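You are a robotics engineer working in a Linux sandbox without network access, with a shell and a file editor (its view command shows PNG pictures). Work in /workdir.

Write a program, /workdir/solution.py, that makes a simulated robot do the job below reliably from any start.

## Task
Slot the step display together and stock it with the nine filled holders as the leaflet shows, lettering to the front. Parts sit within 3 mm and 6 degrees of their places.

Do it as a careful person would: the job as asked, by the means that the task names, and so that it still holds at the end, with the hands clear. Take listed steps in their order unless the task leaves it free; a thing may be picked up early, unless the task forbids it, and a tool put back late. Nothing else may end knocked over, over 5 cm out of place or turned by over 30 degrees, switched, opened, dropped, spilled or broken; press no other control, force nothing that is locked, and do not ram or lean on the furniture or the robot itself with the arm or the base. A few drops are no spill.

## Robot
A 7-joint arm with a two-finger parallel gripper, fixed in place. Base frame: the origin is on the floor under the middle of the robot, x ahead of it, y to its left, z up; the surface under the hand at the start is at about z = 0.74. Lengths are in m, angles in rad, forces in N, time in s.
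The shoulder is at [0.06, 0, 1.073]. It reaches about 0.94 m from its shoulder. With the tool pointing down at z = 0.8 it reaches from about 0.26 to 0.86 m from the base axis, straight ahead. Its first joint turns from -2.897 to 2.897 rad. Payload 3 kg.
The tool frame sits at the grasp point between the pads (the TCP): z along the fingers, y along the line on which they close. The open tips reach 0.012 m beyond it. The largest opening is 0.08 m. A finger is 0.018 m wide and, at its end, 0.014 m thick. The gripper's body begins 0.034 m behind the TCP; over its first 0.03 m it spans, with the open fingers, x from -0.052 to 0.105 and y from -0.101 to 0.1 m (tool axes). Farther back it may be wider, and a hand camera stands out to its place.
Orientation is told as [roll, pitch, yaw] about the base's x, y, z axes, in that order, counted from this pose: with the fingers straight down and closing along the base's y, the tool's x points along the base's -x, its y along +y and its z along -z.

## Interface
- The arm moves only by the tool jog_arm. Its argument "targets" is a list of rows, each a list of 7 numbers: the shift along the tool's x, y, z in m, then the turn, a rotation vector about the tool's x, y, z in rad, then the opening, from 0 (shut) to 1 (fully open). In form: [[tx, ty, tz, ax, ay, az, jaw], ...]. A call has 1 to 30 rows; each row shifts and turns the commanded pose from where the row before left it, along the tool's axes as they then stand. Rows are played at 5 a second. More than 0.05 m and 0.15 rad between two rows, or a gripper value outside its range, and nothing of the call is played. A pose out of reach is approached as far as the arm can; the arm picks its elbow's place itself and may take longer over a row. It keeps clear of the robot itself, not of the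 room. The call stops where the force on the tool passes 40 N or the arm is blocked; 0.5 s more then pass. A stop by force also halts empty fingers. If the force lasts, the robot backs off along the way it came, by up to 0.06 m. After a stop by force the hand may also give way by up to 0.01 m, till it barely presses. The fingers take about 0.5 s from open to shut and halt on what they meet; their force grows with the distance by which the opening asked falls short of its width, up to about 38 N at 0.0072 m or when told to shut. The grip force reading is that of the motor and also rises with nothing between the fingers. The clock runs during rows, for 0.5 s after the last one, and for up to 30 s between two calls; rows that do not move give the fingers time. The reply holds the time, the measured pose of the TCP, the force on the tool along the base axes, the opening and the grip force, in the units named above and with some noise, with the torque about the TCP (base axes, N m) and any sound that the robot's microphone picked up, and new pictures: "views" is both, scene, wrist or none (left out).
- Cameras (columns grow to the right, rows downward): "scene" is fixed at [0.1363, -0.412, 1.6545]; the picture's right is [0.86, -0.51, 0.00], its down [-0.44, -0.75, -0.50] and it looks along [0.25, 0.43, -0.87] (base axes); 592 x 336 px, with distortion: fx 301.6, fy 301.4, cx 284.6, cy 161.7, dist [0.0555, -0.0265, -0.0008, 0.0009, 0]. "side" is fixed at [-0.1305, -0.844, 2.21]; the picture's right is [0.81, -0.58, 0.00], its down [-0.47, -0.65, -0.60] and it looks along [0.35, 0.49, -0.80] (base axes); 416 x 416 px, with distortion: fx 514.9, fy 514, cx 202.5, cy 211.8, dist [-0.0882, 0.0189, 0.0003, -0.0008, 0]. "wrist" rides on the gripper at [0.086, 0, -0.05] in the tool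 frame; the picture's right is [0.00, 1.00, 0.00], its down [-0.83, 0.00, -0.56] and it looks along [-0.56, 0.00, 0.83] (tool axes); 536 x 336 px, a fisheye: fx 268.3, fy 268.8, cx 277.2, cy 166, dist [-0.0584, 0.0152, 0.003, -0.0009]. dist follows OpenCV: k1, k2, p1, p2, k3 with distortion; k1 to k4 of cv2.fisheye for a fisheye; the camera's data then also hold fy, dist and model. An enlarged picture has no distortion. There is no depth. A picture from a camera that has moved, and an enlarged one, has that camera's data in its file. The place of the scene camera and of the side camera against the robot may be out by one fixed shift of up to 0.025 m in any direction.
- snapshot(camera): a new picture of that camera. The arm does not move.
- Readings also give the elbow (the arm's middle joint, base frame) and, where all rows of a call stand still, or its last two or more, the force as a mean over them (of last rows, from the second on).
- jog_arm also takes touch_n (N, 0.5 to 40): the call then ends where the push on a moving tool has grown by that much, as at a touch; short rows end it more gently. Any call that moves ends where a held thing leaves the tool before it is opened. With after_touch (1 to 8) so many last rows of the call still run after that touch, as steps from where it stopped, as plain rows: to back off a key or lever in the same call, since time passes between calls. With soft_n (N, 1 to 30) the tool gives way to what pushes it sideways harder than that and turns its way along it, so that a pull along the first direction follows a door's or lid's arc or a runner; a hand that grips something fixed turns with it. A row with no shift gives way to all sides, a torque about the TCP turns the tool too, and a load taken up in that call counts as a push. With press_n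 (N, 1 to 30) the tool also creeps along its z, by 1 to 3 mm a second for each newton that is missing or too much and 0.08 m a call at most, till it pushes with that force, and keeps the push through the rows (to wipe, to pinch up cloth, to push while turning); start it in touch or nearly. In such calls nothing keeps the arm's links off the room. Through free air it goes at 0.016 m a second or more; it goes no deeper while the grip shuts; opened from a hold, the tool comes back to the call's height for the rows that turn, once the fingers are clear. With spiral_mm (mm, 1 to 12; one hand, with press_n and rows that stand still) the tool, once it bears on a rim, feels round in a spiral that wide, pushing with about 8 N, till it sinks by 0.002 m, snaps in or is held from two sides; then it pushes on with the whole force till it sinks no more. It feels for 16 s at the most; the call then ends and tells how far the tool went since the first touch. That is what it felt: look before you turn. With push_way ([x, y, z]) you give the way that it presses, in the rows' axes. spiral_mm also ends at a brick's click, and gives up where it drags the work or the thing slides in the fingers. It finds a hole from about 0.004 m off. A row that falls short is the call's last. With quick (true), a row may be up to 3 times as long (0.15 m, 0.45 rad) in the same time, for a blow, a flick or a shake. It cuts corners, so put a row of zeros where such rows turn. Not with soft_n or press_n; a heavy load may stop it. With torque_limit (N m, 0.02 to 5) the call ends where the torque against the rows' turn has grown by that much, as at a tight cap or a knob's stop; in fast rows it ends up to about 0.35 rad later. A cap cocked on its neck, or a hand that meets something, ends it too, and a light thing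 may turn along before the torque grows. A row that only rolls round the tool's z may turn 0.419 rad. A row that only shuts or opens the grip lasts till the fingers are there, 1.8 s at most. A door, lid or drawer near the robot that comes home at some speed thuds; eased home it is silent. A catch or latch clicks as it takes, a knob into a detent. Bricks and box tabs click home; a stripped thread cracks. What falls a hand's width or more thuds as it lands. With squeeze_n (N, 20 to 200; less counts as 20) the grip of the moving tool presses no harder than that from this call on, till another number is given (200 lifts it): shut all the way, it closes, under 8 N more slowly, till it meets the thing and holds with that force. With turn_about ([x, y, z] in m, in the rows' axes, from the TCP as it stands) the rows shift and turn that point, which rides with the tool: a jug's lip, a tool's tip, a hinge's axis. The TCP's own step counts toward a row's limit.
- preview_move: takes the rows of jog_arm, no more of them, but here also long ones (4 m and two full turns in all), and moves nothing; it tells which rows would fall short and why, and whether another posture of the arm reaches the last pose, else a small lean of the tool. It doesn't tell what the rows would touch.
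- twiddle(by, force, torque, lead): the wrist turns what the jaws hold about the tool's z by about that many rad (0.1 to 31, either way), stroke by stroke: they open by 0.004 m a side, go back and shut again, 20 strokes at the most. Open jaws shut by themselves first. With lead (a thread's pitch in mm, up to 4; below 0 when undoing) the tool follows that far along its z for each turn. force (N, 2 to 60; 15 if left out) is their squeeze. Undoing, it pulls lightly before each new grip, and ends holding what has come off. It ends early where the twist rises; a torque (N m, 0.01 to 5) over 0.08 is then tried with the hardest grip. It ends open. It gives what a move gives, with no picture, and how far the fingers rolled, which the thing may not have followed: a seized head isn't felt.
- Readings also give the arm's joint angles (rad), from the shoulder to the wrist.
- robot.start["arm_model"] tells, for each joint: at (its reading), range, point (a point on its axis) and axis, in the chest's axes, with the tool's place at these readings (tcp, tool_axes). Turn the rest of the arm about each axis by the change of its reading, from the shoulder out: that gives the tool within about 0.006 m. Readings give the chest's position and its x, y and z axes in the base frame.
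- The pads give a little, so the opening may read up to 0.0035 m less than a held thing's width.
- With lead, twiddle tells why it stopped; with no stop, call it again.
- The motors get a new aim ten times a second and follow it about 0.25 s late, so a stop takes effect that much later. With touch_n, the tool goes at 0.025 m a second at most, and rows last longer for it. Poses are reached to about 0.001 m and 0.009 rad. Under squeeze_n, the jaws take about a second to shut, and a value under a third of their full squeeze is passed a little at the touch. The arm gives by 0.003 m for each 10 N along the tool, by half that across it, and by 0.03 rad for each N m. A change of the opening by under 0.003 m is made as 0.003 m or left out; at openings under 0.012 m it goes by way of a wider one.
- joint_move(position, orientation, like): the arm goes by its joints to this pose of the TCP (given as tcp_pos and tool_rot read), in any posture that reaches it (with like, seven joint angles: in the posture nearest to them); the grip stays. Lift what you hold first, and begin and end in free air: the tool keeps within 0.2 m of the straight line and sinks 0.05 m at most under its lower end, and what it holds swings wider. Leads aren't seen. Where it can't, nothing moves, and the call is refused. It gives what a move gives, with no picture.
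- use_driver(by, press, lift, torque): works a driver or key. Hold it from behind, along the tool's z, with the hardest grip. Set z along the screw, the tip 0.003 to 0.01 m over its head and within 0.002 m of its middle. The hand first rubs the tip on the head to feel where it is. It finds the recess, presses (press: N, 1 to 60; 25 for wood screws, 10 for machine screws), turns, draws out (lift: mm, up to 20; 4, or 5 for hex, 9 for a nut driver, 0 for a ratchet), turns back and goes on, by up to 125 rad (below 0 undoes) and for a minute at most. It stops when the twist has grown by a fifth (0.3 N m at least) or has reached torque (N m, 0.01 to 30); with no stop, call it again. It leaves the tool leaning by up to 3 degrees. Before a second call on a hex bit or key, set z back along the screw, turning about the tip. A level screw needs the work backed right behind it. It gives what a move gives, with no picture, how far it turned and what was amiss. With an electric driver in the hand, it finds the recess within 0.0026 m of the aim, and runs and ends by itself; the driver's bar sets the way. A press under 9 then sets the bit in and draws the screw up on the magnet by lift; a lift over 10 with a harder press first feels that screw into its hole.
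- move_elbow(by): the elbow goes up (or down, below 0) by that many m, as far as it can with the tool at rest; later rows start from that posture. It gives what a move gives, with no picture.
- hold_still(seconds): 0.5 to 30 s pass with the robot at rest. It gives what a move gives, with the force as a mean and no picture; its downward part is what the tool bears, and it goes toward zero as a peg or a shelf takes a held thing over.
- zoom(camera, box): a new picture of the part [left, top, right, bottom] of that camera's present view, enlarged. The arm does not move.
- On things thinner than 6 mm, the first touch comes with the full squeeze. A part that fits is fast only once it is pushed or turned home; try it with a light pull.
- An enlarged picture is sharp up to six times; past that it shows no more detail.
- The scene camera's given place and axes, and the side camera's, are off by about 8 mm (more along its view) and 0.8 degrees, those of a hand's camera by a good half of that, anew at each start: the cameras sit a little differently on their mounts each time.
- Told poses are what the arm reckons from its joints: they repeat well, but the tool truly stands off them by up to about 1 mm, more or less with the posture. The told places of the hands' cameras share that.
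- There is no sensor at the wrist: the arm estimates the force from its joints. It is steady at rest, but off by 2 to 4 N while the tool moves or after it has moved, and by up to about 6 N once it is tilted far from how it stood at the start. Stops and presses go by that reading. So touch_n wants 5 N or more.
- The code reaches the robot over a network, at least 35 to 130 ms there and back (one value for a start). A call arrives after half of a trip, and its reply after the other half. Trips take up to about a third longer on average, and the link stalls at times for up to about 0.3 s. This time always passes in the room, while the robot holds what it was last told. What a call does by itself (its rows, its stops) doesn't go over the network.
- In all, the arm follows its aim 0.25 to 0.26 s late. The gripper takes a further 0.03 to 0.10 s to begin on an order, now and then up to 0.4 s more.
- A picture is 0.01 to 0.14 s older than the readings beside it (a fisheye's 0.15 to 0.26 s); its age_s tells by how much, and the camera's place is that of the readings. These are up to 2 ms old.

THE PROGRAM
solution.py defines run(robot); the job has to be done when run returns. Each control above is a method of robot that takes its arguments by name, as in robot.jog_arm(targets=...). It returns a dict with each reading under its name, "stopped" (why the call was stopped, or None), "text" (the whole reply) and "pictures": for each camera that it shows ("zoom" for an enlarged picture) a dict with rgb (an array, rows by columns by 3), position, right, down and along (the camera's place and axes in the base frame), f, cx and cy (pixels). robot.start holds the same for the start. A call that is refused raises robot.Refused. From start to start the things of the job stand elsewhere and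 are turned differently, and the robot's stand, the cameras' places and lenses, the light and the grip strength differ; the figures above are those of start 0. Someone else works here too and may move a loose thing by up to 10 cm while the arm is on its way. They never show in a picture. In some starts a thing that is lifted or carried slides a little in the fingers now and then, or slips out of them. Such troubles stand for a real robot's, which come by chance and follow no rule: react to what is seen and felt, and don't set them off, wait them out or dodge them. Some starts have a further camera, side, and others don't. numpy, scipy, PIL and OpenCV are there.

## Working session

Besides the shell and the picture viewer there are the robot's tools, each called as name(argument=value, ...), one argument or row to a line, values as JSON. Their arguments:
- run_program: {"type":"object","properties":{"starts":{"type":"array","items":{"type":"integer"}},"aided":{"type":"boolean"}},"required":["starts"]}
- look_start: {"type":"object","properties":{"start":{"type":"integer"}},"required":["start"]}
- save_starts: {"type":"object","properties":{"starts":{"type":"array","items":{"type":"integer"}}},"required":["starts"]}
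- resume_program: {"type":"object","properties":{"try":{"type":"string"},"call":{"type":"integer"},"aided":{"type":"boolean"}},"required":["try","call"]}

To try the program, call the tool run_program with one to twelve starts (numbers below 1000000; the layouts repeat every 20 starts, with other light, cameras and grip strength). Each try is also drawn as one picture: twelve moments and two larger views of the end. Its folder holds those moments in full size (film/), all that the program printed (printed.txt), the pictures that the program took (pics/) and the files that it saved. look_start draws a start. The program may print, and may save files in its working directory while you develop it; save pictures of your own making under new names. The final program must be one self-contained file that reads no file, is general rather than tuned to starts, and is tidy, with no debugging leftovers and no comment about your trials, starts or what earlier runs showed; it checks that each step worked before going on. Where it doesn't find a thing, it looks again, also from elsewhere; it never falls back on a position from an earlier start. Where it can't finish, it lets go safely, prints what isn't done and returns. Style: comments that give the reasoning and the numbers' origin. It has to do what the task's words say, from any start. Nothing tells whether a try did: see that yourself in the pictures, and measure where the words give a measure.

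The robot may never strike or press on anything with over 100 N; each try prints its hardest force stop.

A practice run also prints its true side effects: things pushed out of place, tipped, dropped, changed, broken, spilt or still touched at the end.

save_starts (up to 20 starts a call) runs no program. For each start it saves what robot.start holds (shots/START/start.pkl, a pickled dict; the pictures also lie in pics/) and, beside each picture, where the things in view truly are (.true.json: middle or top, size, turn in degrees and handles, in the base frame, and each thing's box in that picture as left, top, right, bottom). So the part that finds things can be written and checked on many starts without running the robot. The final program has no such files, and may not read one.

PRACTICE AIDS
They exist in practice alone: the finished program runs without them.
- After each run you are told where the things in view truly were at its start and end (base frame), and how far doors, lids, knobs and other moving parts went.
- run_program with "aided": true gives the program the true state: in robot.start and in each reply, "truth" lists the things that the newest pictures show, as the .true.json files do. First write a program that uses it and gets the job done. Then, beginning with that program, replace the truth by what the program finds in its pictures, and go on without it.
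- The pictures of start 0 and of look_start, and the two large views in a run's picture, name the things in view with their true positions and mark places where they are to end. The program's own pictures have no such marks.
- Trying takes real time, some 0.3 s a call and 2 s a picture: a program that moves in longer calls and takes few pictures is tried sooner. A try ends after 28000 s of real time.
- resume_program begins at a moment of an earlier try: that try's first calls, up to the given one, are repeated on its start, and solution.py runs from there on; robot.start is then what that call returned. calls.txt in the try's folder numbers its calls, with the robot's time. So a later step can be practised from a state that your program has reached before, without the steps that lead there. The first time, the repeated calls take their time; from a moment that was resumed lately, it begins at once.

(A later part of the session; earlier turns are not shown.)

```bash
cd /workdir && cat src/c_camera.py src/d_vision.py src/dd_fallen.py
```

```text
# ---------------------------------------------------------------- pictures


class Picture:
    """A picture with its lens. error is the camera's true pose in its told one."""

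    def __init__(self, shot, error, tool=None, gap=0.0):
        self.rgb = np.ascontiguousarray(shot["rgb"])
        self.told = np.eye(4)
        axes = np.array([shot["right"], shot["down"], shot["along"]]).T
        self.told[:3, :3] = Rotation.from_matrix(axes).as_matrix()
        self.told[:3, 3] = 1000 * np.array(shot["position"])
        self.focal = np.array([shot["f"], shot.get("fy", shot["f"])])
        self.middle = np.array([shot["cx"], shot["cy"]])
        self.model, self.dist = shot.get("model"), shot.get("dist")
        self.error, self.tool, self.gap = error, tool, gap

    @property
    def pose(self):
        return self.told @ self.error

    @property
    def edge_noise(self):
        """The slope (levels per px) that grain alone rarely reaches."""
        green = self.rgb[::4, :, 1].astype(float)
        return 1.0 + 0.9 * np.minimum(abs(green[:, 2:] - green[:, :-2]), 6).mean()

    def project(self, points, camera=None):
        local = transform(inverse(self.pose if camera is None else camera), points)
        flat = local[..., :2] / np.maximum(local[..., 2:], 1.0)
        if self.model == "fisheye":
            radius = np.maximum(norm(flat), 1e-9)[..., None]
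            angle = np.arctan(radius)
            flat = flat / radius * angle * np.polyval([*self.dist[::-1], 1], angle ** 2)
        elif self.model:
            # The polynomial only holds inside the field of view.
            square = np.minimum(norm(flat) ** 2, 1.5)[..., None]
            flat = flat * (1 + self.dist[0] * square + self.dist[1] * square ** 2)
        return flat * self.focal + self.middle

    def contains(self, pixels, margin=3):
        size = np.array(self.rgb.shape[1::-1])
        return ((pixels >= margin) & (pixels <= size - 1 - margin)).all(axis=-1)

    def colours(self, pixels):
        """Interpolated colours at a table (rows x columns x 2) of pixels."""
        return cv2.remap(self.rgb.astype(np.float32), pixels.astype(np.float32), None,
                         cv2.INTER_LINEAR, borderMode=cv2.BORDER_REPLICATE)


# ------------------------------------------------------------------ vision


def hidden(eye, points, frame, boxes):
    """Which points one of the boxes, given in that frame, hides from the eye."""
    back = inverse(frame)
    eye = transform(back, eye)
    rays = transform(back, points) - eye
    rays = np.where(abs(rays) < 1e-9, 1e-9, rays)[:, None]
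    first, second = (boxes[:, 0] + 0.01 - eye) / rays, (boxes[:, 1] - 0.01 - eye) / rays
    enter, leave = np.minimum(first, second).max(axis=2), np.maximum(first, second).min(axis=2)
    return ((enter < leave) & (enter < 1) & (leave > 0)).any(axis=1)


def visible(picture, points, part, others):
    """Which points of a part show. What hides them is taken a little larger."""
    seen = picture.contains(picture.project(points))
    solids = [(other.pose, other.shape.boxes + [[-0.6], [0.6]]) for other in others if other is not part]
    for frame, boxes in [(part.pose, part.shape.boxes), (picture.tool, hand_boxes(picture.gap)), *solids]:
        seen[seen] = ~hidden(picture.pose[:3, 3], points[seen], frame, boxes)
    return seen


def visible_edges(picture, part, others):
    """A part's edge points in view, their normals in the picture, and px per mm."""
    points = transform(part.pose, part.shape.points)
    # An edge seen only along a grazed face blurs into the one before it.
    to_eye = transform(inverse(part.pose), picture.pose[:3, 3]) - part.shape.points
    grazed = (to_eye * part.shape.outward).max(axis=1) < 0.07 * norm(to_eye) ** 2 / picture.focal[0]
    seen = visible(picture, points, part, others) & ~(grazed & part.shape.outward.any(axis=1))
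    ahead = transform(part.pose, part.shape.points + 0.5 * part.shape.tangents)
    points, along = points[seen], picture.project(ahead[seen]) - picture.project(points[seen])
    scale = picture.focal[0] / transform(inverse(picture.pose), points)[:, 2]
    side_on = norm(along) > 0.12 * scale
    normals = along[:, ::-1] * (-1, 1) / np.maximum(norm(along), 1e-9)[:, None]
    return points[side_on], normals[side_on], scale[side_on]


def slopes(image):
    return [cv2.Sobel(image, cv2.CV_32F, *order, scale=1 / 8) for order in ((1, 0), (0, 1))]


def edge_field(picture, cell):
    """Edge directions as doubled angles, of length 1 where clear, cell px to a cell."""
    image = cv2.GaussianBlur(picture.rgb.astype(np.float32), None, max(0.35 * cell, 0.8))
    dx, dy = slopes(np.log(image + 25))
    strength = (dx ** 2 + dy ** 2).sum(axis=2, keepdims=True)
    field = np.dstack([(dx ** 2 - dy ** 2).sum(axis=2), 2 * (dx * dy).sum(axis=2)])
    field /= strength + 12 * np.median(strength) + 1e-7
    return cv2.GaussianBlur(field, None, 0.4 * cell)


def likely_poses(part, pictures, others, pivot, span, count=3):
    """The best poses on a grid of shifts and turns (up to span) about the pivot."""
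    radius = norm(part.corners - pivot[:3, 3]).max() * 0.7
    reach = np.array(span) * ([1] * 3 + [radius] * 3)
    # About 5000 poses, but no finer than the refinement's own reach.
    step = max((np.prod(2 * reach[reach > 0]) / 5000) ** (1 / (reach > 0).sum()), 0.8)
    axes = [np.linspace(-end, end, 2 * int(np.ceil(mm / step)) + 1) for end, mm in zip(span, reach)]
    grid = np.stack(np.meshgrid(*axes, indexing="ij"), axis=-1)
    steps = grid.reshape(-1, 6)
    turns = Rotation.from_rotvec(steps[:, 3:]).as_matrix().transpose(0, 2, 1)
    score = np.zeros(len(steps))
    for picture in pictures:
        points, normals, scale = visible_edges(picture, part, others)
        if len(points) < 8:
            continue
        thin = len(points) // 200 + 1
        moved = transform(inverse(pivot), points[::thin]) @ turns + steps[:, None, :3]
        pixels = picture.project(moved, inverse(pivot) @ picture.pose).astype(np.float32)
        field = cv2.remap(edge_field(picture, step * np.median(scale)), pixels, None, cv2.INTER_LINEAR)
        nx, ny = normals[::thin].T
        score += thin * (field[..., 0] @ (nx ** 2 - ny ** 2) + field[..., 1] @ (2 * nx * ny))
    table = score.reshape(grid.shape[:-1]).squeeze()
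    peaks = np.flatnonzero((table == maximum_filter(table, 3)) & (table > 0))
    return [nudged(pivot, steps[index]) @ inverse(pivot) @ part.pose
            for index in peaks[np.argsort(-score[peaks])[:count]]]


def edge_crossings(picture, pixels, normals, reach):
    """Where edges cross the normals (px, to a fraction), and their strength over noise."""
    offsets = np.arange(-np.ceil(reach) - 3, np.ceil(reach) + 3.1, 0.5)
    line = pixels[:, None] + offsets[:, None] * normals[:, None]
    along = normals[:, None, ::-1] * (-1, 1)
    profile = np.mean([picture.colours(line + shift * along) for shift in (-2, -1, 0, 1, 2)], axis=0)
    # In gamma-coded levels, blur makes bright things look wider than they are.
    slope = 2 * norm(gaussian_filter1d(profile ** 1.5, 1.5, axis=1, order=1))
    gain = 1.5 * np.sqrt(gaussian_filter1d(profile.mean(axis=2), 1.5, axis=1)[:, 1:-1] + 1)
    before, here, after = slope[:, :-2], slope[:, 1:-1], slope[:, 2:]
    peak = (here > before) & (here >= after)
    fraction = 0.25 * (before - after) / np.minimum(before - 2 * here + after, -1e-6)
    return offsets[1:-1] + fraction * peak, peak * here / gain / picture.edge_noise


def refine(part, pictures, others, pivot, expected, spread):
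    """Fit a part's pose to the edges in the pictures.

    spread tells how far it may well be from the expected pose, along and
    about the pivot's axes. Each model point is drawn to the edges near it,
    within a window that narrows; support is the share that ends on one.
    """
    probes = [pose(shift) for shift in 0.05 * np.eye(3)]
    probes += [pose(turn=turn) for turn in 0.0005 * np.eye(3)]
    sizes = np.repeat([0.05, 0.0005], 3)
    prior = np.diag(1 / np.square(spread))
    for windows in ((1.0, 0.7, 0.5, 0.4), (0.4, 0.3, 0.2, 0.2, 0.2)):
        so_far = difference(pivot, part.pose @ inverse(expected) @ pivot)
        views = []
        for picture in pictures:
            points, normals, scale = visible_edges(picture, part, others)
            if len(points) < 4:
                continue
            pixels = picture.project(points)
            moves = [picture.project(transform(pivot @ probe @ inverse(pivot), points)) - pixels
                     for probe in probes]
            jacobian = (np.array(moves) * normals).sum(axis=2).T / sizes
            reach = min(3 * windows[0] * scale.max(), 40)
            views.append((jacobian, scale, *edge_crossings(picture, pixels, normals, reach)))
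        step, part.support = np.zeros(6), 0.0
        if not views:
            return part
        for window in windows:
            matrix, vector, shares = prior.copy(), -prior @ so_far, []
            for jacobian, scale, offsets, strength in views:
                width = np.hypot(window * scale, 0.55)
                near = np.exp(-0.5 * ((offsets - (jacobian @ step)[:, None]) / width[:, None]) ** 2)
                pull = near * strength ** 2 + 1e-12
                target = (pull * offsets).sum(axis=1) / pull.sum(axis=1)
                shares.append((near * strength ** 4 / (1 + strength ** 4)).max(axis=1))
                # Neighbouring points share their errors, so each counts for little.
                weight = shares[-1] / (2 * width) ** 2
                matrix += jacobian.T * weight @ jacobian
                vector += jacobian.T * weight @ target
            step = np.linalg.solve(matrix, vector)
        part.pose = nudged(pivot, step) @ inverse(pivot) @ part.pose
        shares = np.concatenate(shares)
        part.support = shares.sum() / (len(shares) + 10)
    return part


def locate(part, pictures, others, span, spread, pivot=None):
    """A copy of the part where the pictures show it, near where it is thought to be."""
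    pivot = pose(part.middle, (0, 0, heading(part.pose))) if pivot is None else pivot
    others = [other for other in others if other is not part]
    fits = [refine(Part(part.shape, start), pictures, others, pivot, part.pose, spread)
            for start in [part.pose, *likely_poses(part, pictures, others, pivot, span)]]
    return max(fits, key=lambda fit: fit.support + 0.03 * (fit is fits[0]))


class Plan:
    """Views from above of a rectangle on the table, made from several pictures."""

    def __init__(self, pictures, frame, size, cell):
        self.pictures, self.frame, self.cell = pictures, at_height(frame, 0), cell
        self.x, self.y = (np.arange(-side / 2, side / 2, cell) for side in size)
        self.rises = {}

    def layers(self, z):
        """Each picture laid on the plane at height z, and where it covers that."""
        grid = np.stack(np.meshgrid(self.x, self.y, [z]), axis=-1)[:, :, 0]
        points = transform(self.frame, grid)
        for picture in self.pictures:
            pixels = picture.project(points)
            yield picture.colours(pixels), picture.contains(pixels)

    def rise(self, z):
        """The way in which red rises: top faces are redder than sides and mat.

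        Edges that do lie at this height fall together in all pictures.
        """
        if z not in self.rises:
            total, views = 0.0, 0.5
            for colours, covered in self.layers(z):
                red = cv2.GaussianBlur(np.log(colours[..., 0] + 20), None, 0.6)
                slope = np.array(slopes(red))
                total = total + covered * slope / np.sqrt((slope ** 2).sum(axis=0) + 0.06 ** 2)
                views = views + covered
            self.rises[z] = np.pad(total / views, ((0, 0), (90, 90), (90, 90))).astype(np.float32)
        return self.rises[z]

    def matches(self, shape, resting):
        """Poses where the shape's top edges fit, lying as in resting; best first."""
        points, outward = transform(resting, shape.points), shape.outward @ resting[:3, :3].T
        clear = ~hidden(np.array([0, 0, 1e6]), points + (0, 0, 0.1) - 0.1 * outward * (1, 1, 0),
                        resting, shape.boxes)
        top = np.flatnonzero((outward[:, 2] > 0.5) & clear)
        top = top[::len(top) // 120 + 1]
        period = np.pi if shape.symmetric and resting[2, 2] ** 2 > 0.5 else 2 * np.pi
        rows, columns, found = len(self.y), len(self.x), []
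        for yaw in np.arange(0, period, 1.3 * self.cell / norm(points[top, :2]).max()):
            turn, score = pose(turn=(0, 0, yaw)), np.zeros((rows, columns), np.float32)
            for (x, y, z), out in zip(transform(turn, points[top]), transform(turn, outward[top])):
                row, column = 90 + round(y / self.cell), 90 + round(x / self.cell)
                window = self.rise(round(z))[:, row:row + rows, column:column + columns]
                for axis in range(2):
                    cv2.scaleAdd(window[axis], -out[axis] / len(top), score, score)
            peaks = np.argwhere((score == cv2.dilate(score, np.ones((7, 7)))) & (score > 0.15))
            found += [Part(shape, self.frame @ pose((self.x[c], self.y[r], 0)) @ turn @ resting, score[r, c])
                      for r, c in peaks[np.argsort(-score[tuple(peaks.T)])[:40]]]
        return sorted(found, key=lambda match: -match.support)


def distinct(matches, distance):
    """Those matches that differ by more than the distance from all before them."""
    earlier = []
    for match in matches:
        corners = match.corners
        if all(norm(corners - other).max() > distance for other in earlier):
            earlier.append(corners)
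            yield match


def overlapping(first, second, margin=-1.0):
    """Whether two parts' footprints come within the margin of each other."""
    (middle, sides, angle), other = (cv2.minAreaRect(part.corners[:, :2].astype(np.float32))
                                     for part in (first, second))
    grown = (middle, tuple(side + 2 * margin for side in sides), angle)
    return cv2.rotatedRectangleIntersection(grown, other)[0] != cv2.INTERSECT_NONE


def tints(part, patches, pictures, others):
    """Log red/green and blue/green on flat boxes of a part, wherever they are in view."""
    spots = np.vstack([list(itertools.product(*(np.unique(np.linspace(*ends, 7)[1:-1]) for ends in patch.T)))
                       for patch in patches])
    points = transform(part.pose, spots)
    colours = [picture.colours(picture.project(points)[None])[0][visible(picture, points, part, others)]
               for picture in pictures]
    logs = np.log(np.vstack(colours) + 8)
    return logs[:, [0, 2]] - logs[:, [1]]


# Tints of the card and its three prints, averaged over lights and cameras.
WHITE = np.array([0.0, -0.04])
INKS = {"yellow": np.array([0.08, -0.47]), "blue": np.array([-0.14, 0.09]), "pink": np.array([0.21, -0.01])}


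def read_holder(holder, pictures, others):
    """A holder's colour, and how well (-1 to 1) a printed front and a white back fit."""
    printed = tints(holder, HOLDER_PRINTS, pictures, others) - WHITE
    inks = {name: ink - WHITE for name, ink in INKS.items()}
    colour = max(inks, key=lambda name: (np.maximum(printed @ inks[name] / norm(inks[name]), 0) ** 2).sum())
    front, back = (np.clip((tints(holder, patches, pictures, others) - WHITE) @ inks[colour]
                           / norm(inks[colour]) ** 2, 0, 1) * 2 - 1
                   for patches in (HOLDER_PRINTS[1:], HOLDER_BACK))
    return colour, (front.sum() - back.sum()) / (len(front) + len(back) + 10)


def standing(shape, floor):
    return pose((0, 0, floor - shape.corners[:, 2].min()))


def calibrate(base, pictures, error):
    """Find the hand camera's true mount and the base's pose from views all round it.

    The base is fitted in each view alone; then one mount and one level base
    are sought that put its corners where those fits saw them.
    """
    fits = [locate(base, [picture], [], (16, 16, 14, 0, 0, 0.03), (20, 20, 20, 0.03, 0.03, 0.05))
            for picture in pictures]
    fits = [locate(fit, [picture], [], (3, 3, 6, 0, 0, 0), (20, 20, 20, 0.03, 0.03, 0.05))
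            for fit, picture in zip(fits, pictures)]
    top = BASE.corners[BASE.corners[:, 2] == 0]
    seen = [(picture, picture.project(transform(fit.pose, top)))
            for fit, picture in zip(fits, pictures) if fit.support > 0.45]
    if len(seen) < 4:
        return False

    def misses(values):
        corners = transform(base.pose @ pose(values[6:9], (0, 0, values[9])), top)
        return np.ravel([picture.project(corners, nudged(picture.told, values[:6])) - pixels
                         for picture, pixels in seen])

    found = least_squares(misses, np.zeros(10), loss="soft_l1", f_scale=0.5, x_scale="jac")
    error[:] = nudged(np.eye(4), found.x[:6])
    base.pose = base.pose @ pose(found.x[6:9], (0, 0, found.x[9]))
    note("calib", [f.support for f in fits], found.x[:6] * [1, 1, 1, 1e3, 1e3, 1e3], np.median(abs(found.fun)), abs(found.fun).max())  #D
    return np.median(abs(found.fun)) < 0.6


def find_mat(pictures):
    """The frame of the teal cutting mat (x away from the robot), or None."""
    plan = Plan(pictures, np.eye(4), (2200, 2200), 8.0)
    teal = False
    for colours, covered in plan.layers(MAT_Z):
        red, green, blue = np.moveaxis(colours + 4, -1, 0)
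        teal = teal | covered & (green > 1.22 * red) & (blue > 1.18 * red) & (blue < 1.35 * green)
    teal = cv2.morphologyEx(teal.astype(np.uint8), cv2.MORPH_OPEN, np.ones((2, 2)))
    # The parts on it cut the mat into strips.
    count, labels = cv2.connectedComponents(cv2.dilate(teal, np.ones((15, 15))))
    areas = np.bincount(labels[teal > 0], minlength=count)
    if areas.max() * plan.cell ** 2 < 0.08 * np.prod(MAT_SIZE):
        return None
    rows, columns = np.nonzero((labels == areas.argmax()) & (teal > 0))
    middle, sides, degrees = cv2.minAreaRect(np.c_[plan.x[columns], plan.y[rows]].astype(np.float32))
    yaw = np.radians(degrees + 90 * (sides[0] > sides[1]))
    yaw += np.pi * (np.cos(yaw - np.arctan2(middle[1], middle[0])) < 0)
    note("mat", sorted(sides), areas.max() * plan.cell ** 2 / np.prod(MAT_SIZE))  #D
    return pose((*middle, MAT_Z), (0, 0, yaw))


# ------------------------------------------------------------ fallen parts

FACES = Rotation.create_group("O")      # the 24 ways in which a box can lie


def clues(picture, parts, mat):
    """What the known parts, the base first, don't explain in an enlarged picture.

    The first two layers are the edge field. The third is 1 where something
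    covers mat or base and -1 where they are bare.
    """
    inner = corners_of(box(*(around(0, side - 20) for side in MAT_SIZE), (0, 0)))
    solids = [(transform(part.pose, corners_of(block + [[-0.5], [0.5]])), 2 * (part.shape is BASE))
              for part in parts for block in part.shape.boxes]
    grounds = np.zeros(picture.rgb.shape[:2], np.uint8)
    for corners, ground in [(transform(mat, inner), 1), *solids]:
        cv2.fillConvexPoly(grounds, cv2.convexHull(np.clip(picture.project(corners), -3e4, 3e4).astype(np.int32)), ground)
    logs = np.log(cv2.medianBlur(picture.rgb, 5).astype(np.float32) + 8)
    tint, covered = logs[..., [0, 2]] - logs[..., [1]], np.zeros(grounds.shape, np.float32)
    for area in filter(np.any, (grounds == 1, grounds == 2)):
        covered[area] = np.clip(norm(tint[area] - np.median(tint[area], axis=0)) / 0.06 - 2, -1, 1)
    fresh = (cv2.dilate(covered, np.ones((5, 5))) > -0.5).astype(np.uint8)
    for part in parts:
        points, normals, scale = visible_edges(picture, part, parts)
        pixels, along = picture.project(points), 2 * scale[:, None] * normals[:, ::-1] * (-1, 1)
        cv2.polylines(fresh, np.stack([pixels - along, pixels + along], axis=1).round().astype(np.int32), False, 0, 3)
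    return np.dstack([edge_field(picture, 1.0) * fresh[..., None], covered])


def find_fallen(shape, pictures, parts, mat, near, radius):
    """The likeliest fits, any way up, of a part that lies within the radius of a point.

    Random poses that rest on the known parts climb towards the clues, which
    are blurred less from round to round; the best few are fitted in full.
    """
    random = np.random.default_rng(0)
    middle = shape.middle
    chosen = random.permutation(np.flatnonzero(shape.outward.any(axis=1)))[:90]
    points, tangents, outward = shape.points[chosen] - middle, shape.tangents[chosen], shape.outward[chosen]
    bulk = random.uniform(shape.corners[0], shape.corners[-1], (200, 3))
    bulk = bulk[inside(bulk, shape.boxes)][:24] - middle
    # mm that the part's ends move for a radian about each of its axes.
    levers = np.sqrt((shape.corners[0] - middle) ** 2 @ (1 - np.eye(3)))
    layers = [clues(picture, parts, mat) for picture in pictures]

    def scores(turns, places, blur, count):
        total = np.zeros(len(places))
        for picture, layer in zip(pictures, layers):
            sigma = blur * picture.focal[0] / norm(near - picture.pose[:3, 3])
            # Blur spreads a line; the gain keeps its peak.
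            layer = cv2.GaussianBlur(layer, None, sigma)
            edges = layer[..., :2] * sigma / np.maximum(sigma * norm(layer[..., :2]), 1)[..., None]
            for rows in np.array_split(np.arange(len(places)), len(places) // 2000 + 1):
                axes = (turns[rows].inv().as_matrix() @ picture.pose[:3, :3]).astype(np.float32)
                origin = transform(inverse(picture.pose), places[rows, None]).astype(np.float32)

                def pixels(local):
                    seen = local.astype(np.float32) @ axes + origin
                    return (seen[..., :2] / seen[..., 2:] * picture.focal + picture.middle).astype(np.float32)

                at = pixels(points[:count])
                dx, dy = np.moveaxis(pixels(points[:count] + tangents[:count]) - at, -1, 0)
                field = cv2.remap(edges.astype(np.float32), at, None, cv2.INTER_LINEAR)
                agreement = (field[..., 0] * (dy ** 2 - dx ** 2) - field[..., 1] * 2 * dx * dy) / (dx ** 2 + dy ** 2 + 0.01)
                facing = (origin @ axes.transpose(0, 2, 1) * outward[:count] < 0).any(axis=2)
                cover = cv2.remap(layer[..., 2], pixels(bulk), None, cv2.INTER_LINEAR)
                total[rows] += (agreement * facing).mean(axis=1) + 0.3 * cover.mean(axis=1)
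        return total / len(pictures)

    count = 120000
    leans = random.normal(0, 0.45, (count, 3)) * (1, 1, 0) * random.uniform(0, 1, (count, 1)) ** 2
    yaws = random.uniform(0, 2 * np.pi, (count, 1)) * (0, 0, 1)
    turns = Rotation.from_rotvec(yaws) * Rotation.from_rotvec(leans) * FACES[random.integers(24, size=count)]
    places = near + random.normal(0, radius / 2, (count, 3))
    relief = Relief(parts, mat[2, 3])
    places[:, 2] -= relief.gaps(0.95 * points[:40] @ turns.inv().as_matrix() + places[:, None]).min(axis=1)
    score = scores(turns, places, 8.0, 40)
    for blur, keep in ((8, 1500), (6, 1000), (5, 700), (4, 500), (3, 300), (2.5, 200), (2, 150), (1.5, 100), (1, 100), (1, 100)):
        parents = np.repeat(np.argsort(-score)[:keep], 40)
        steps = random.normal(0, blur, (len(parents), 6)) * random.choice([0, 0, 1, 1, 2.5], (len(parents), 6))
        steps[::40] = 0
        places = places[parents] + turns[parents].apply(steps[:, :3])
        turns = turns[parents] * Rotation.from_rotvec(steps[:, 3:] / levers)
        score = scores(turns, places, blur, 50 if blur > 3 else 90)
        fittest = score.reshape(keep, 40).argmax(axis=1) + 40 * np.arange(keep)
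        turns, places, score = turns[fittest], places[fittest], score[fittest]

    def fit(start):
        return locate(Part(shape, start), pictures, parts, (3, 3, 3, 0, 0, 0), (5, 5, 5, 0.2, 0.1, 0.1),
                      start @ pose(middle))

    rough = (Part(shape, pose(places[index], turns[index].as_rotvec()) @ pose(-middle), score[index])
             for index in np.argsort(-score))
    rough = list(itertools.islice(distinct(rough, 8), 10))
    fits = [fit(part.pose) for part in rough]
    note("  fallen", [p.support for p in rough], [p.support for p in fits])  #D
    found = max(fits, key=lambda fit: fit.support)
    # The outline is much the same when the part is turned over.
    return [found] + [fit(found.pose @ pose(middle, np.pi * axis) @ pose(-middle)) for axis in np.eye(3)]
```

```bash
cd /workdir && cat src/e_arm.py src/f_bench.py
```

```text
# --------------------------------------------------------------------- arm

SHOULDER = np.array([60.0, 0.0, 1073.0])
FULL_OPENING = 80.0
EASY_STRETCH = 690.0
# The hand camera's nominal mount, from the robot's data.
MOUNT = np.array([[0, -0.8271, -0.5621, 86.0],
                  [1, 0, 0, 0],
                  [0, -0.5621, 0.8271, -50.0],
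                  [0, 0, 0, 1]])


class Setback(Exception):
    """A step didn't work; it can be tried again after a fresh look."""


def bearing(position):
    return np.arctan2(position[1] - SHOULDER[1], position[0] - SHOULDER[0])


def wrist_angles(tool):
    """Roll, pitch and yaw, the yaw unwound the way the last joint must take it.

    That joint allows yaws of -2.08 to 3.65 from the arm's bearing, so the
    cut lies in the middle of the sector it can't pass.
    """
    roll, pitch, yaw = Rotation.from_matrix((tool @ FINGERS_DOWN)[:3, :3]).as_euler("xyz")
    cut = bearing(tool[:3, 3]) - 2.36
    return np.array([roll, pitch, cut + (yaw - cut) % (2 * np.pi)])


def stretch(tool):
    """Shoulder-to-wrist distance. The wrist is 207 behind the TCP and 88 aside."""
    axis = tool[..., :3, 2]
    line = tool[..., :3, 3] - 207 * axis - SHOULDER
    return np.hypot((line * axis).sum(axis=-1), norm(np.cross(line, axis)) - 88)


def strain(tool):
    """0 for a comfortable pose, 1 at a limit of the arm.

    Upper arm and forearm add up to 719, and a straight elbow steers badly.
    """
    yaw = wrist_angles(tool)[2] - bearing(tool[:3, 3] - 207 * tool[:3, 2])
    return max(0.0, (stretch(tool) - EASY_STRETCH) / 26, (230 - stretch(tool)) / 30, (abs(yaw - 0.785) - 2.75) / 0.2)


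def drawn_in(tool, limit):
    """The pose moved level towards the shoulder until the stretch is within the limit."""
    inward = -pose(turn=(0, 0, bearing(tool[:3, 3])))[:3, 0]
    for _ in range(3):
        tool = pose(inward * max(stretch(tool) - limit, 0)) @ tool
    return tool


def between(first, last, step):
    """Tool poses from after the first to the last, within a row's limits."""
    start, end = (np.r_[tool[:3, 3], wrist_angles(tool)] for tool in (first, last))
    change = end - start
    count = int(np.ceil(max(norm(change[:3]) / step, norm(change[3:]) / 0.12, 1) - 1e-6))
    return [tool_pose(position, yaw, pitch, roll)
            for *position, roll, pitch, yaw in np.linspace(start, end, count + 1)[1:]]


class Arm:
    """Absolute moves on top of jog_arm, and pictures from the hand camera."""

    def __init__(self, robot):
        self.robot = robot
        self.camera_error = np.eye(4)
        self.shift_bias, self.turn_bias = np.zeros(3), np.zeros(3)
        self.reply = robot.hold_still(seconds=0.5)
        self.settled = True
        self.wide = self.glance()
        self.opening = self.gap

    @property
    def gap(self):
        return 1000 * self.reply["finger_gap"]

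    @property
    def tool(self):
        """The measured TCP pose, made to agree with the hand camera's readings."""
        roll, pitch, yaw = self.reply["tool_rot"]
        position = 1000 * np.array(self.reply["tcp_pos"]) + self.shift_bias
        return pose(position, self.turn_bias) @ tool_pose((0, 0, 0), yaw, pitch, roll)

    def way(self, goals, step):
        way = [self.tool]
        for goal in goals:
            way += between(way[-1], goal, step)
        return way

    def rows(self, way):
        scale = np.array([1e-3] * 3 + [1] * 3)
        return [[*(difference(a, b) * scale).tolist(), min(self.opening / FULL_OPENING, 1.0)]
                for a, b in zip(way, way[1:])]

    def reaches(self, *goals):
        """Whether the arm could go through the goals from where it is."""
        way = self.way(goals, 200.0)
        stride = len(way) // 20 + 1
        kept = [tool for index, tool in enumerate(way)
                if index % stride == 0 or any(np.allclose(tool, goal) for goal in goals)]
        text = self.robot.preview_move(targets=self.rows(kept))["text"]
        note("   preview", text[:300].replace("\n", " "))  #D
        return "short" not in text

    def go(self, *goals, step=40.0, rest=0, **options):
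        """Move through the goals, step mm a row. Tells whether it ended at an expected touch."""
        way = self.way(goals, step)
        rows = self.rows(way + [way[-1]] * rest)
        self.settled = False
        for first in range(0, len(rows), 30):
            self.reply = self.robot.jog_arm(targets=rows[first:first + 30], **options)
            stop = self.reply["stopped"]
            if stop and "as much as was asked" in stop:
                return True
            if stop or "out of reach" in self.reply["text"]:
                raise Setback(stop.split(";")[0] if stop else "a pose is out of reach")
        return False

    def rise(self, height, **options):
        return self.go(raised(self.tool, height), **options)

    def align(self, place, tolerance, carried=np.eye(4)):
        """Bring a frame that the tool carries to a place, within a tolerance on each axis.

        The arm leaves out shifts under 1 mm and turns under 0.009 rad, but
        makes them as part of a larger move; so each correction comes down
        from above, and where the tool has to turn, with a twist and from
        the front, where a shelf has room for that.
        """
        for attempt in range(30):
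            miss = difference(self.tool @ carried, place)
            wide = abs(miss) > np.array(tolerance) * (1 + 0.05 * attempt)
            note("   align", miss * U)  #D
            if not wide.any():
                return
            # Half of a small miss is the chance of the last landing.
            shift, turn = (part * (0.5 if norm(part) < least else 1.0)
                           for part, least in ((miss[:3], 1.5), (miss[3:], 0.012)))
            turning = wide[3:].any()
            goal = self.tool @ carried @ pose(shift, turn * turning)
            detour = raised(goal @ pose((-4 * turning, 0, 0), (0, 0, 0.025 * turning)), 3)
            self.go(detour @ inverse(carried), goal @ inverse(carried), step=10, rest=1)
        raise Setback("the arm doesn't come to rest on its aim")

    def set_opening(self, opening):
        self.opening = opening
        return self.go(rest=2)

    def picture(self, shot):
        picture = Picture(shot, self.camera_error, gap=self.gap)
        picture.tool = picture.told @ inverse(MOUNT)
        measured = self.tool
        self.shift_bias += picture.tool[:3, 3] - measured[:3, 3]
        self.turn_bias += Rotation.from_matrix(picture.tool[:3, :3] @ measured[:3, :3].T).as_rotvec()
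        return picture

    def settle(self):
        """Pictures are older than the readings, so they are taken at rest."""
        for _ in range(0 if self.settled else 4):
            before, self.reply = self.tool, self.robot.hold_still(seconds=0.5)
            change = difference(before, self.tool)
            if norm(change[:3]) < 0.7 and norm(change[3:]) < 0.004:
                break
            note("   unsettled", change * U)  #D
        self.settled = True

    def glance(self):
        self.settle()
        return self.picture(self.robot.snapshot(camera="wrist")["pictures"]["wrist"])

    def look(self, points, margin=8):
        """An enlarged picture that frames the points."""
        self.settle()
        size = np.array(self.wide.rgb.shape[1::-1])
        pixels = self.wide.project(points, self.tool @ MOUNT @ self.camera_error)
        low = np.clip(pixels.min(axis=0) - margin, 0, size - 40)
        high = np.clip(pixels.max(axis=0) + margin, low + 40, size)
        box = [int(value) for value in (*low, *high)]
        return self.picture(self.robot.zoom(camera="wrist", box=box)["pictures"]["zoom"])


def viewpoint(target, distance, yaw, pitch):
    """The tool pose that sees the target in the part of the view clear of the fingers.

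    That is 0.42 rad from the tool's z. Where the arm is too short, the view
    is taken flatter, which brings the wrist in.
    """
    sight = np.array([-np.sin(0.42), 0, np.cos(0.42)])
    for change in sorted(np.arange(-1.0, 1.01, 0.05), key=abs):
        tool = tool_pose(target, yaw, pitch + change) @ pose(-MOUNT[:3, 3] - distance * sight)
        if strain(tool) < 0.35:
            return tool
    return None


# ------------------------------------------------------------------- bench

HALF_TURN = pose(turn=(0, 0, np.pi))
KIT = {SHELF: 3, RAIL: 3, HOLDER: 9, PANEL: 2}     # the easiest to spot first
# From close by, a true fit has a support of 0.65 or more, and a chance one
# 0.5 at the most. From far off, thin edges blur and a true fit may have less.
SEEN, GLIMPSED = 0.56, 0.44
RESTING = (5, 5, 0.5, 0.004, 0.004, 0.1)     # spread of a part that stands level
TOUCH_N = 7.0           # the force reading wanders by up to 4 N


def ring(middle, radius):
    angles = np.arange(12) * np.pi / 6
    return middle + radius * np.c_[np.cos(angles), np.sin(angles), 0 * angles]


def best(fits):
    return max(fits, key=lambda fit: fit.support)


def hand_outline(opening):
    return outline([*hand_boxes(opening), *BEHIND_LENS])


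def hand_fits(tool, opening, parts, margin):
    """Whether the hand keeps clear of the parts."""
    boxes = np.array([*hand_boxes(opening), *BEHIND_LENS])
    edges = transform(tool, hand_outline(opening))
    return not any(inside(transform(inverse(part.pose), edges), part.shape.boxes, margin).any()
                   or inside(transform(inverse(tool) @ part.pose, part.shape.outline), boxes, margin).any()
                   for part in parts if norm(part.middle - tool[:3, 3]) < 350)


def cheapest_way(costs, heights, first, last):
    """The cells of the cheapest way across a grid of stages, rows and columns.

    A step costs its length, the climb (in cells) included, times the cell's cost.
    """
    index, graph = np.arange(costs.size).reshape(costs.shape), 0
    for move in itertools.product((0, 1), (-1, 0, 1), (-1, 0, 1)):
        here = index[tuple(slice(max(-by, 0), size - max(by, 0)) for by, size in zip(move, index.shape))].ravel()
        there = here + np.dot(move, index.strides) // index.itemsize
        length = norm(move) + abs(heights.flat[there] - heights.flat[here])
        graph = graph + csr_matrix((length * costs.flat[there], (here, there)), (costs.size, costs.size))
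    before = dijkstra(graph, indices=index[first], return_predecessors=True)[1]
    way = [index[last]]
    while before[way[-1]] >= 0:
        way.append(before[way[-1]])
    return np.unravel_index(way[::-1], costs.shape)


class Bench:
    """What is on the mat, and how to look at it and move over it."""

    def __init__(self, robot):
        self.robot, self.arm = robot, Arm(robot)
        self.mat, self.base, self.parts = None, None, []
        self.lost = []                          # parts to be looked for, as last seen
        self.held, self.grip = None, None       # a part, and its pose in the tool frame

    @property
    def floor(self):
        return self.base.pose[2, 3] - BASE_THICKNESS if self.base else MAT_Z

    @property
    def seated(self):
        return [part for part in self.parts if part.seat]

    @property
    def loose(self):
        return [part for part in self.parts if part.shape in KIT and not part.seat]

    def without(self, *parts):
        return [other for other in self.parts if other not in parts]

    def lose(self, part):
        self.parts, part.seat = self.without(part), None
        self.lost.append(part)

    def on_mat(self, points, margin):
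        return (abs(transform(inverse(self.mat), points)[..., :2]) < np.divide(MAT_SIZE, 2) - margin).all(axis=-1)

    def mat_grid(self, spacing, border):
        axes = [np.arange(-side / 2 - border, side / 2 + border, spacing) for side in MAT_SIZE]
        cells = np.stack(np.meshgrid(*axes, [0], indexing="ij"), axis=-1)[:, :, 0]
        return transform(at_height(self.mat, 0), cells)

    def travel(self, goal):
        """Up, across and down with 20 to spare, pausing at the corners so that they aren't cut."""
        relief, hand = Relief(self.parts, self.floor, 20), hand_outline(max(self.arm.opening, self.arm.gap))

        def clear_height(tool):
            return tool[2, 3] + 20 - relief.gaps(transform(tool, hand)).min()

        start, goal = self.arm.tool, at_height(goal, max(goal[2, 3], clear_height(goal)))
        limit = max(stretch(start), stretch(goal), EASY_STRETCH)
        height = max(clear_height(drawn_in(tool, limit)) for tool in [start, *between(start, goal, 20)])
        up, over = (at_height(tool, max(height, tool[2, 3])) for tool in (start, goal))
        limit = max(stretch(up), stretch(over), EASY_STRETCH)
        self.arm.go(up, up, *(drawn_in(tool, limit) for tool in between(up, over, 36)), over, goal)

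    def carry(self, goal):
        """Bring the loaded tool over a goal by the way on which the load would fall least far.

        The load keeps 24 above things, as it may slide down by about 20.
        """
        start, shape, others = self.arm.tool, self.held.shape, self.without(self.held)
        middle = transform(self.grip, shape.middle)
        load = transform(self.grip, shape.outline) - middle
        hand = hand_outline(self.arm.gap) - middle
        grid = self.mat_grid(10, 100)
        exact, widened = Relief(others, self.floor), Relief(others, self.floor, 10)
        stages = [pose(-tool[:3, 3]) @ tool for tool in [start, *between(start, goal, np.inf)]]
        heights, costs = np.zeros((2, len(stages), *grid.shape[:2]))
        limit = max(stretch(start), stretch(goal), EASY_STRETCH)
        for stage, height, cost in zip(stages, heights, costs):
            height[:] = np.maximum(*(spare - widened.gaps(grid[:, :, None] + transform(stage, points)).min(axis=2)
                                     for points, spare in ((load, 24), (hand, 10))))
            fall = height + exact.gaps(grid[:, :, None] + transform(stage, load) * (1, 1, 0)).max(axis=2)
            tools = np.tile(stage @ pose(-middle), (*height.shape, 1, 1))
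            tools[..., :3, 3] += grid + height[..., None] * (0, 0, 1)
            cost[:] = (fall + transform(stage, load)[:, 2].min() + 100 * ~self.on_mat(grid, 30)
                       + 100 * np.maximum(stretch(tools) - limit, 0))
        first, last = (np.unravel_index(norm((grid - transform(tool, middle))[..., :2]).argmin(), grid.shape[:2])
                       for tool in (start, goal))
        cells = cheapest_way(costs, heights / 10, (0, *first), (len(stages) - 1, *last))
        way = [pose(grid[row, column]) @ stages[stage] @ pose(-middle) for stage, row, column in zip(*cells)]
        levels = heights[cells] + [tool[2, 3] for tool in way]
        levels[[0, -1]] = np.maximum(levels[[0, -1]], (start[2, 3], goal[2, 3]))
        # The way climbs before it goes on, and has no dips.
        levels = np.minimum(np.maximum.accumulate(levels), np.maximum.accumulate(levels[::-1])[::-1])
        way = map(at_height, [start, *way[1:-1], goal], maximum_filter(levels, 3))
        note("  carry", len(levels), levels.max() - self.floor)  #D
        self.arm.go(*way, at_height(goal, levels[-1]), step=20)

    def lower(self, goal):
        """Down among the parts, slowly enough to stop at a touch."""
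        if self.arm.go(goal, step=5, touch_n=TOUCH_N):
            raise Setback("something is in the way")

    def view(self, target, radius, distance, yaw, pitch):
        tool = viewpoint(target, distance, yaw, pitch)
        if tool is not None:
            self.travel(tool)
        return self.arm.look(ring(target, radius))

    def find_mat(self):
        """Roughly from the first pictures or from a sweep, then from right above it."""
        mat = find_mat([Picture(shot, np.eye(4)) for shot in self.robot.start["pictures"].values()])
        sweep = [SHOULDER * (1, 1, 0) + (480 * np.cos(angle), 480 * np.sin(angle), MAT_Z)
                 for angle in (0.4, -0.5, 1.3, -1.4, 2.2, -2.2)]
        while mat is not None or sweep:
            target = sweep.pop(0) if mat is None else mat[:3, 3]
            self.travel(viewpoint(target, 470, bearing(target) if mat is None else heading(mat), 0.35))
            guess, mat = mat, find_mat([self.arm.glance()])
            if guess is not None and mat is not None:
                self.mat = mat
                return
        raise Setback("the mat with the parts isn't in sight")

    def overview(self, retry):
        """Steep and slanting pictures of the whole mat; on a retry, from other places."""
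        rows, distance = ((240, 0, -240), 430) if retry < 2 else ((300, 100, -100, -300), 350)
        yaw = heading(self.mat) + (0, 0.3, -0.3)[retry % 3]
        return [self.view(transform(self.mat, (0, y, 10)), 210, distance, yaw, pitch)
                for index, y in enumerate(rows) for pitch in (0.0, 0.5)[::(-1) ** index]]

    def find_base(self, pictures):
        """Find the bare base and calibrate the hand camera on it."""
        fits = []
        for picture in pictures:
            matches = Plan([picture], self.mat, np.add(MAT_SIZE, 30), 4.0).matches(BASE, standing(BASE, MAT_Z))
            fits += [locate(match, [picture], [], (8, 8, 14, 0, 0, 0.03), (20, 20, 20, 0.01, 0.01, 0.05))
                     for match in itertools.islice(distinct(matches, 20), 3) if match.support > 0.28]
        if not fits:
            raise Setback("the base isn't in sight")
        found = best(fits).pose
        yaw = heading(found) + np.pi * (found[:3, 0] @ self.mat[:3, 0] < 0)
        base = Part(BASE, pose(found[:3, 3], (0, 0, yaw)))
        middle = base.pose[:3, 3]
        # Opposite yaws reveal the camera's shift, differing distances its tilt.
        views = [self.view(middle, 135, distance, bearing(middle) + yaw, pitch)
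                 for yaw, pitch, distance in ((-1.57, 0, 360), (-1.57, 0.55, 300), (0, 0, 240),
                                              (1.57, 0.55, 300), (1.57, 0, 360), (3.1, 0.4, 330))]
        if not calibrate(base, views, self.arm.camera_error):
            raise Setback("the base isn't seen clearly")
        self.base, self.parts = base, [base]
        self.mat = pose((*self.mat[:2, 3], self.floor), (0, 0, heading(self.mat)))

    def fit_display(self, members, pictures, span, spread, pivot=None):
        """The base's pose as these members of the display show it."""
        whole = joined([(part.shape, part.seat.pose[:3, 3] if part.seat else np.zeros(3)) for part in members])
        return locate(Part(whole, self.base.pose), pictures, self.without(*members), span, spread, pivot)

    def follow_display(self, pictures):
        """The base lies loose on the mat: see whether it has been moved, and where to."""
        members = [self.base] + [part for part in self.seated if part.shape in (PANEL, SHELF)]
        before = copy.copy(self.base)
        for reach in (8, 110, 20, 8):
            found = self.fit_display(members, pictures, (reach, reach, 0, 0, 0, reach / 200), RESTING)
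            self.base.pose = pose((*found.pose[:2, 3], before.pose[2, 3]), (0, 0, heading(found.pose)))
            note("  display", reach, found.support, difference(before.pose, found.pose) * U)  #D
            if reach == 8 and found.support > GLIMPSED:
                break
        # A small change may as well be the arm's own error in this posture.
        if found.support < GLIMPSED or norm(self.base.corners - before.corners).max() < 2:
            self.base.pose = before.pose
        for part in self.seated:
            part.pose = self.base.pose @ part.seat.pose
        return found.support > GLIMPSED

    def identify(self, ways, pictures):
        """Choose among fits of one part, put its front to the front and name its colour."""
        if ways[0].shape is HOLDER:
            for way in ways:
                way.colour, agreement = read_holder(way, pictures, self.parts)
                way.support += 0.15 * (agreement - 0.5)
            return best(ways)
        part = best(ways)
        if part.shape.symmetric and part.pose[:3, 1] @ self.base.pose[:3, 1] < 0:
            part.pose = part.pose @ HALF_TURN
        green = part.shape is RAIL and tints(part, RAIL_FACES, pictures, self.parts)[:, 0].sum() < 0
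        part.colour = "green" if green else "plain"
        return part

    def survey(self, pictures):
        """Find the parts that haven't been seen yet: first those that are plain to see, then the rest."""
        plan = Plan(pictures, self.mat, np.add(MAT_SIZE, 180), 2.0)
        doubtful, known = [], self.loose
        for shape in filter(self.missing, KIT):
            matches = plan.matches(shape, standing(shape, self.floor + RACK_HEIGHT * (shape is SHELF)))
            for match in itertools.islice(distinct(filter(self.vacant, matches), 8), self.missing(shape) + 12):
                ways = [match.pose, match.pose @ HALF_TURN][:1 + (shape is HOLDER)]
                part = self.identify([locate(Part(shape, way), pictures, self.parts, (3, 3, 0, 0, 0, 0.04), RESTING)
                                      for way in ways], pictures)
                note("  found", shape.name, part.colour, match.support, part.support, difference(self.base.pose, part.pose))  #D
                (self.parts if part.support > SEEN else doubtful).append(part)
                if not self.missing(shape):
                    break
        for part in sorted(doubtful, key=lambda part: -part.support):
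            if part.support > GLIMPSED and self.missing(part.shape) and self.vacant(part):
                self.parts.append(part)
        self.parts += [Part(RACKS[part.shape], at_height(part.pose, self.floor))
                       for part in self.loose if part.shape in RACKS and part not in known]

    def missing(self, shape):
        return KIT[shape] - sum(part.shape is shape for part in self.parts + self.lost)

    def vacant(self, match):
        return not any(overlapping(match, part) for part in self.parts)

    def search(self, shape, spot, turn):
        """Look from four sides for a part that lies any way up near a spot, and again where it seems to be."""
        for radius in (150, 80):
            spot = np.r_[spot[:2], np.clip(spot[2], self.floor, self.floor + 60)]
            pictures = [self.view(spot, radius + 50, radius + 180, bearing(spot) + turn + yaw, pitch)
                        for yaw, pitch in ((-1.4, -0.05), (0, 0.42), (0, -0.1), (1.5, -0.05))]
            part = self.identify(find_fallen(shape, pictures, self.parts, self.mat, spot, radius), pictures)
            note(" SEARCH", shape.name, part.colour, part.support, transform(inverse(self.base.pose), part.middle), part.pose[2, :3], part.middle)  #D
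            spot = part.middle
        return part

    def face_lettering_forward(self, board):
        """Turn the name board's frame so that its front is the lettered face."""
        spots = np.stack(np.meshgrid([-2.0], np.arange(-80, 80, 0.5), np.arange(-20, -5, 1.0)), axis=-1)[:, 0]
        faces = []
        for way in (board.pose, board.pose @ HALF_TURN):
            picture = self.view(board.middle, 80, 160, heading(way), -0.15)
            red = np.log(picture.colours(picture.project(transform(way, spots)))[..., 0] + 10)
            # Letters make the face alternate from light to dark along its length.
            contrast = (gaussian_filter1d(red, 1, axis=0) - gaussian_filter1d(red, 12, axis=0)).std()
            faces.append(Part(RAIL, way, contrast))
            note(" lettering", contrast)  #D
            if contrast > 0.13:     # about 0.18 with letters, 0.05 without
                break
        board.pose = best(faces).pose
```

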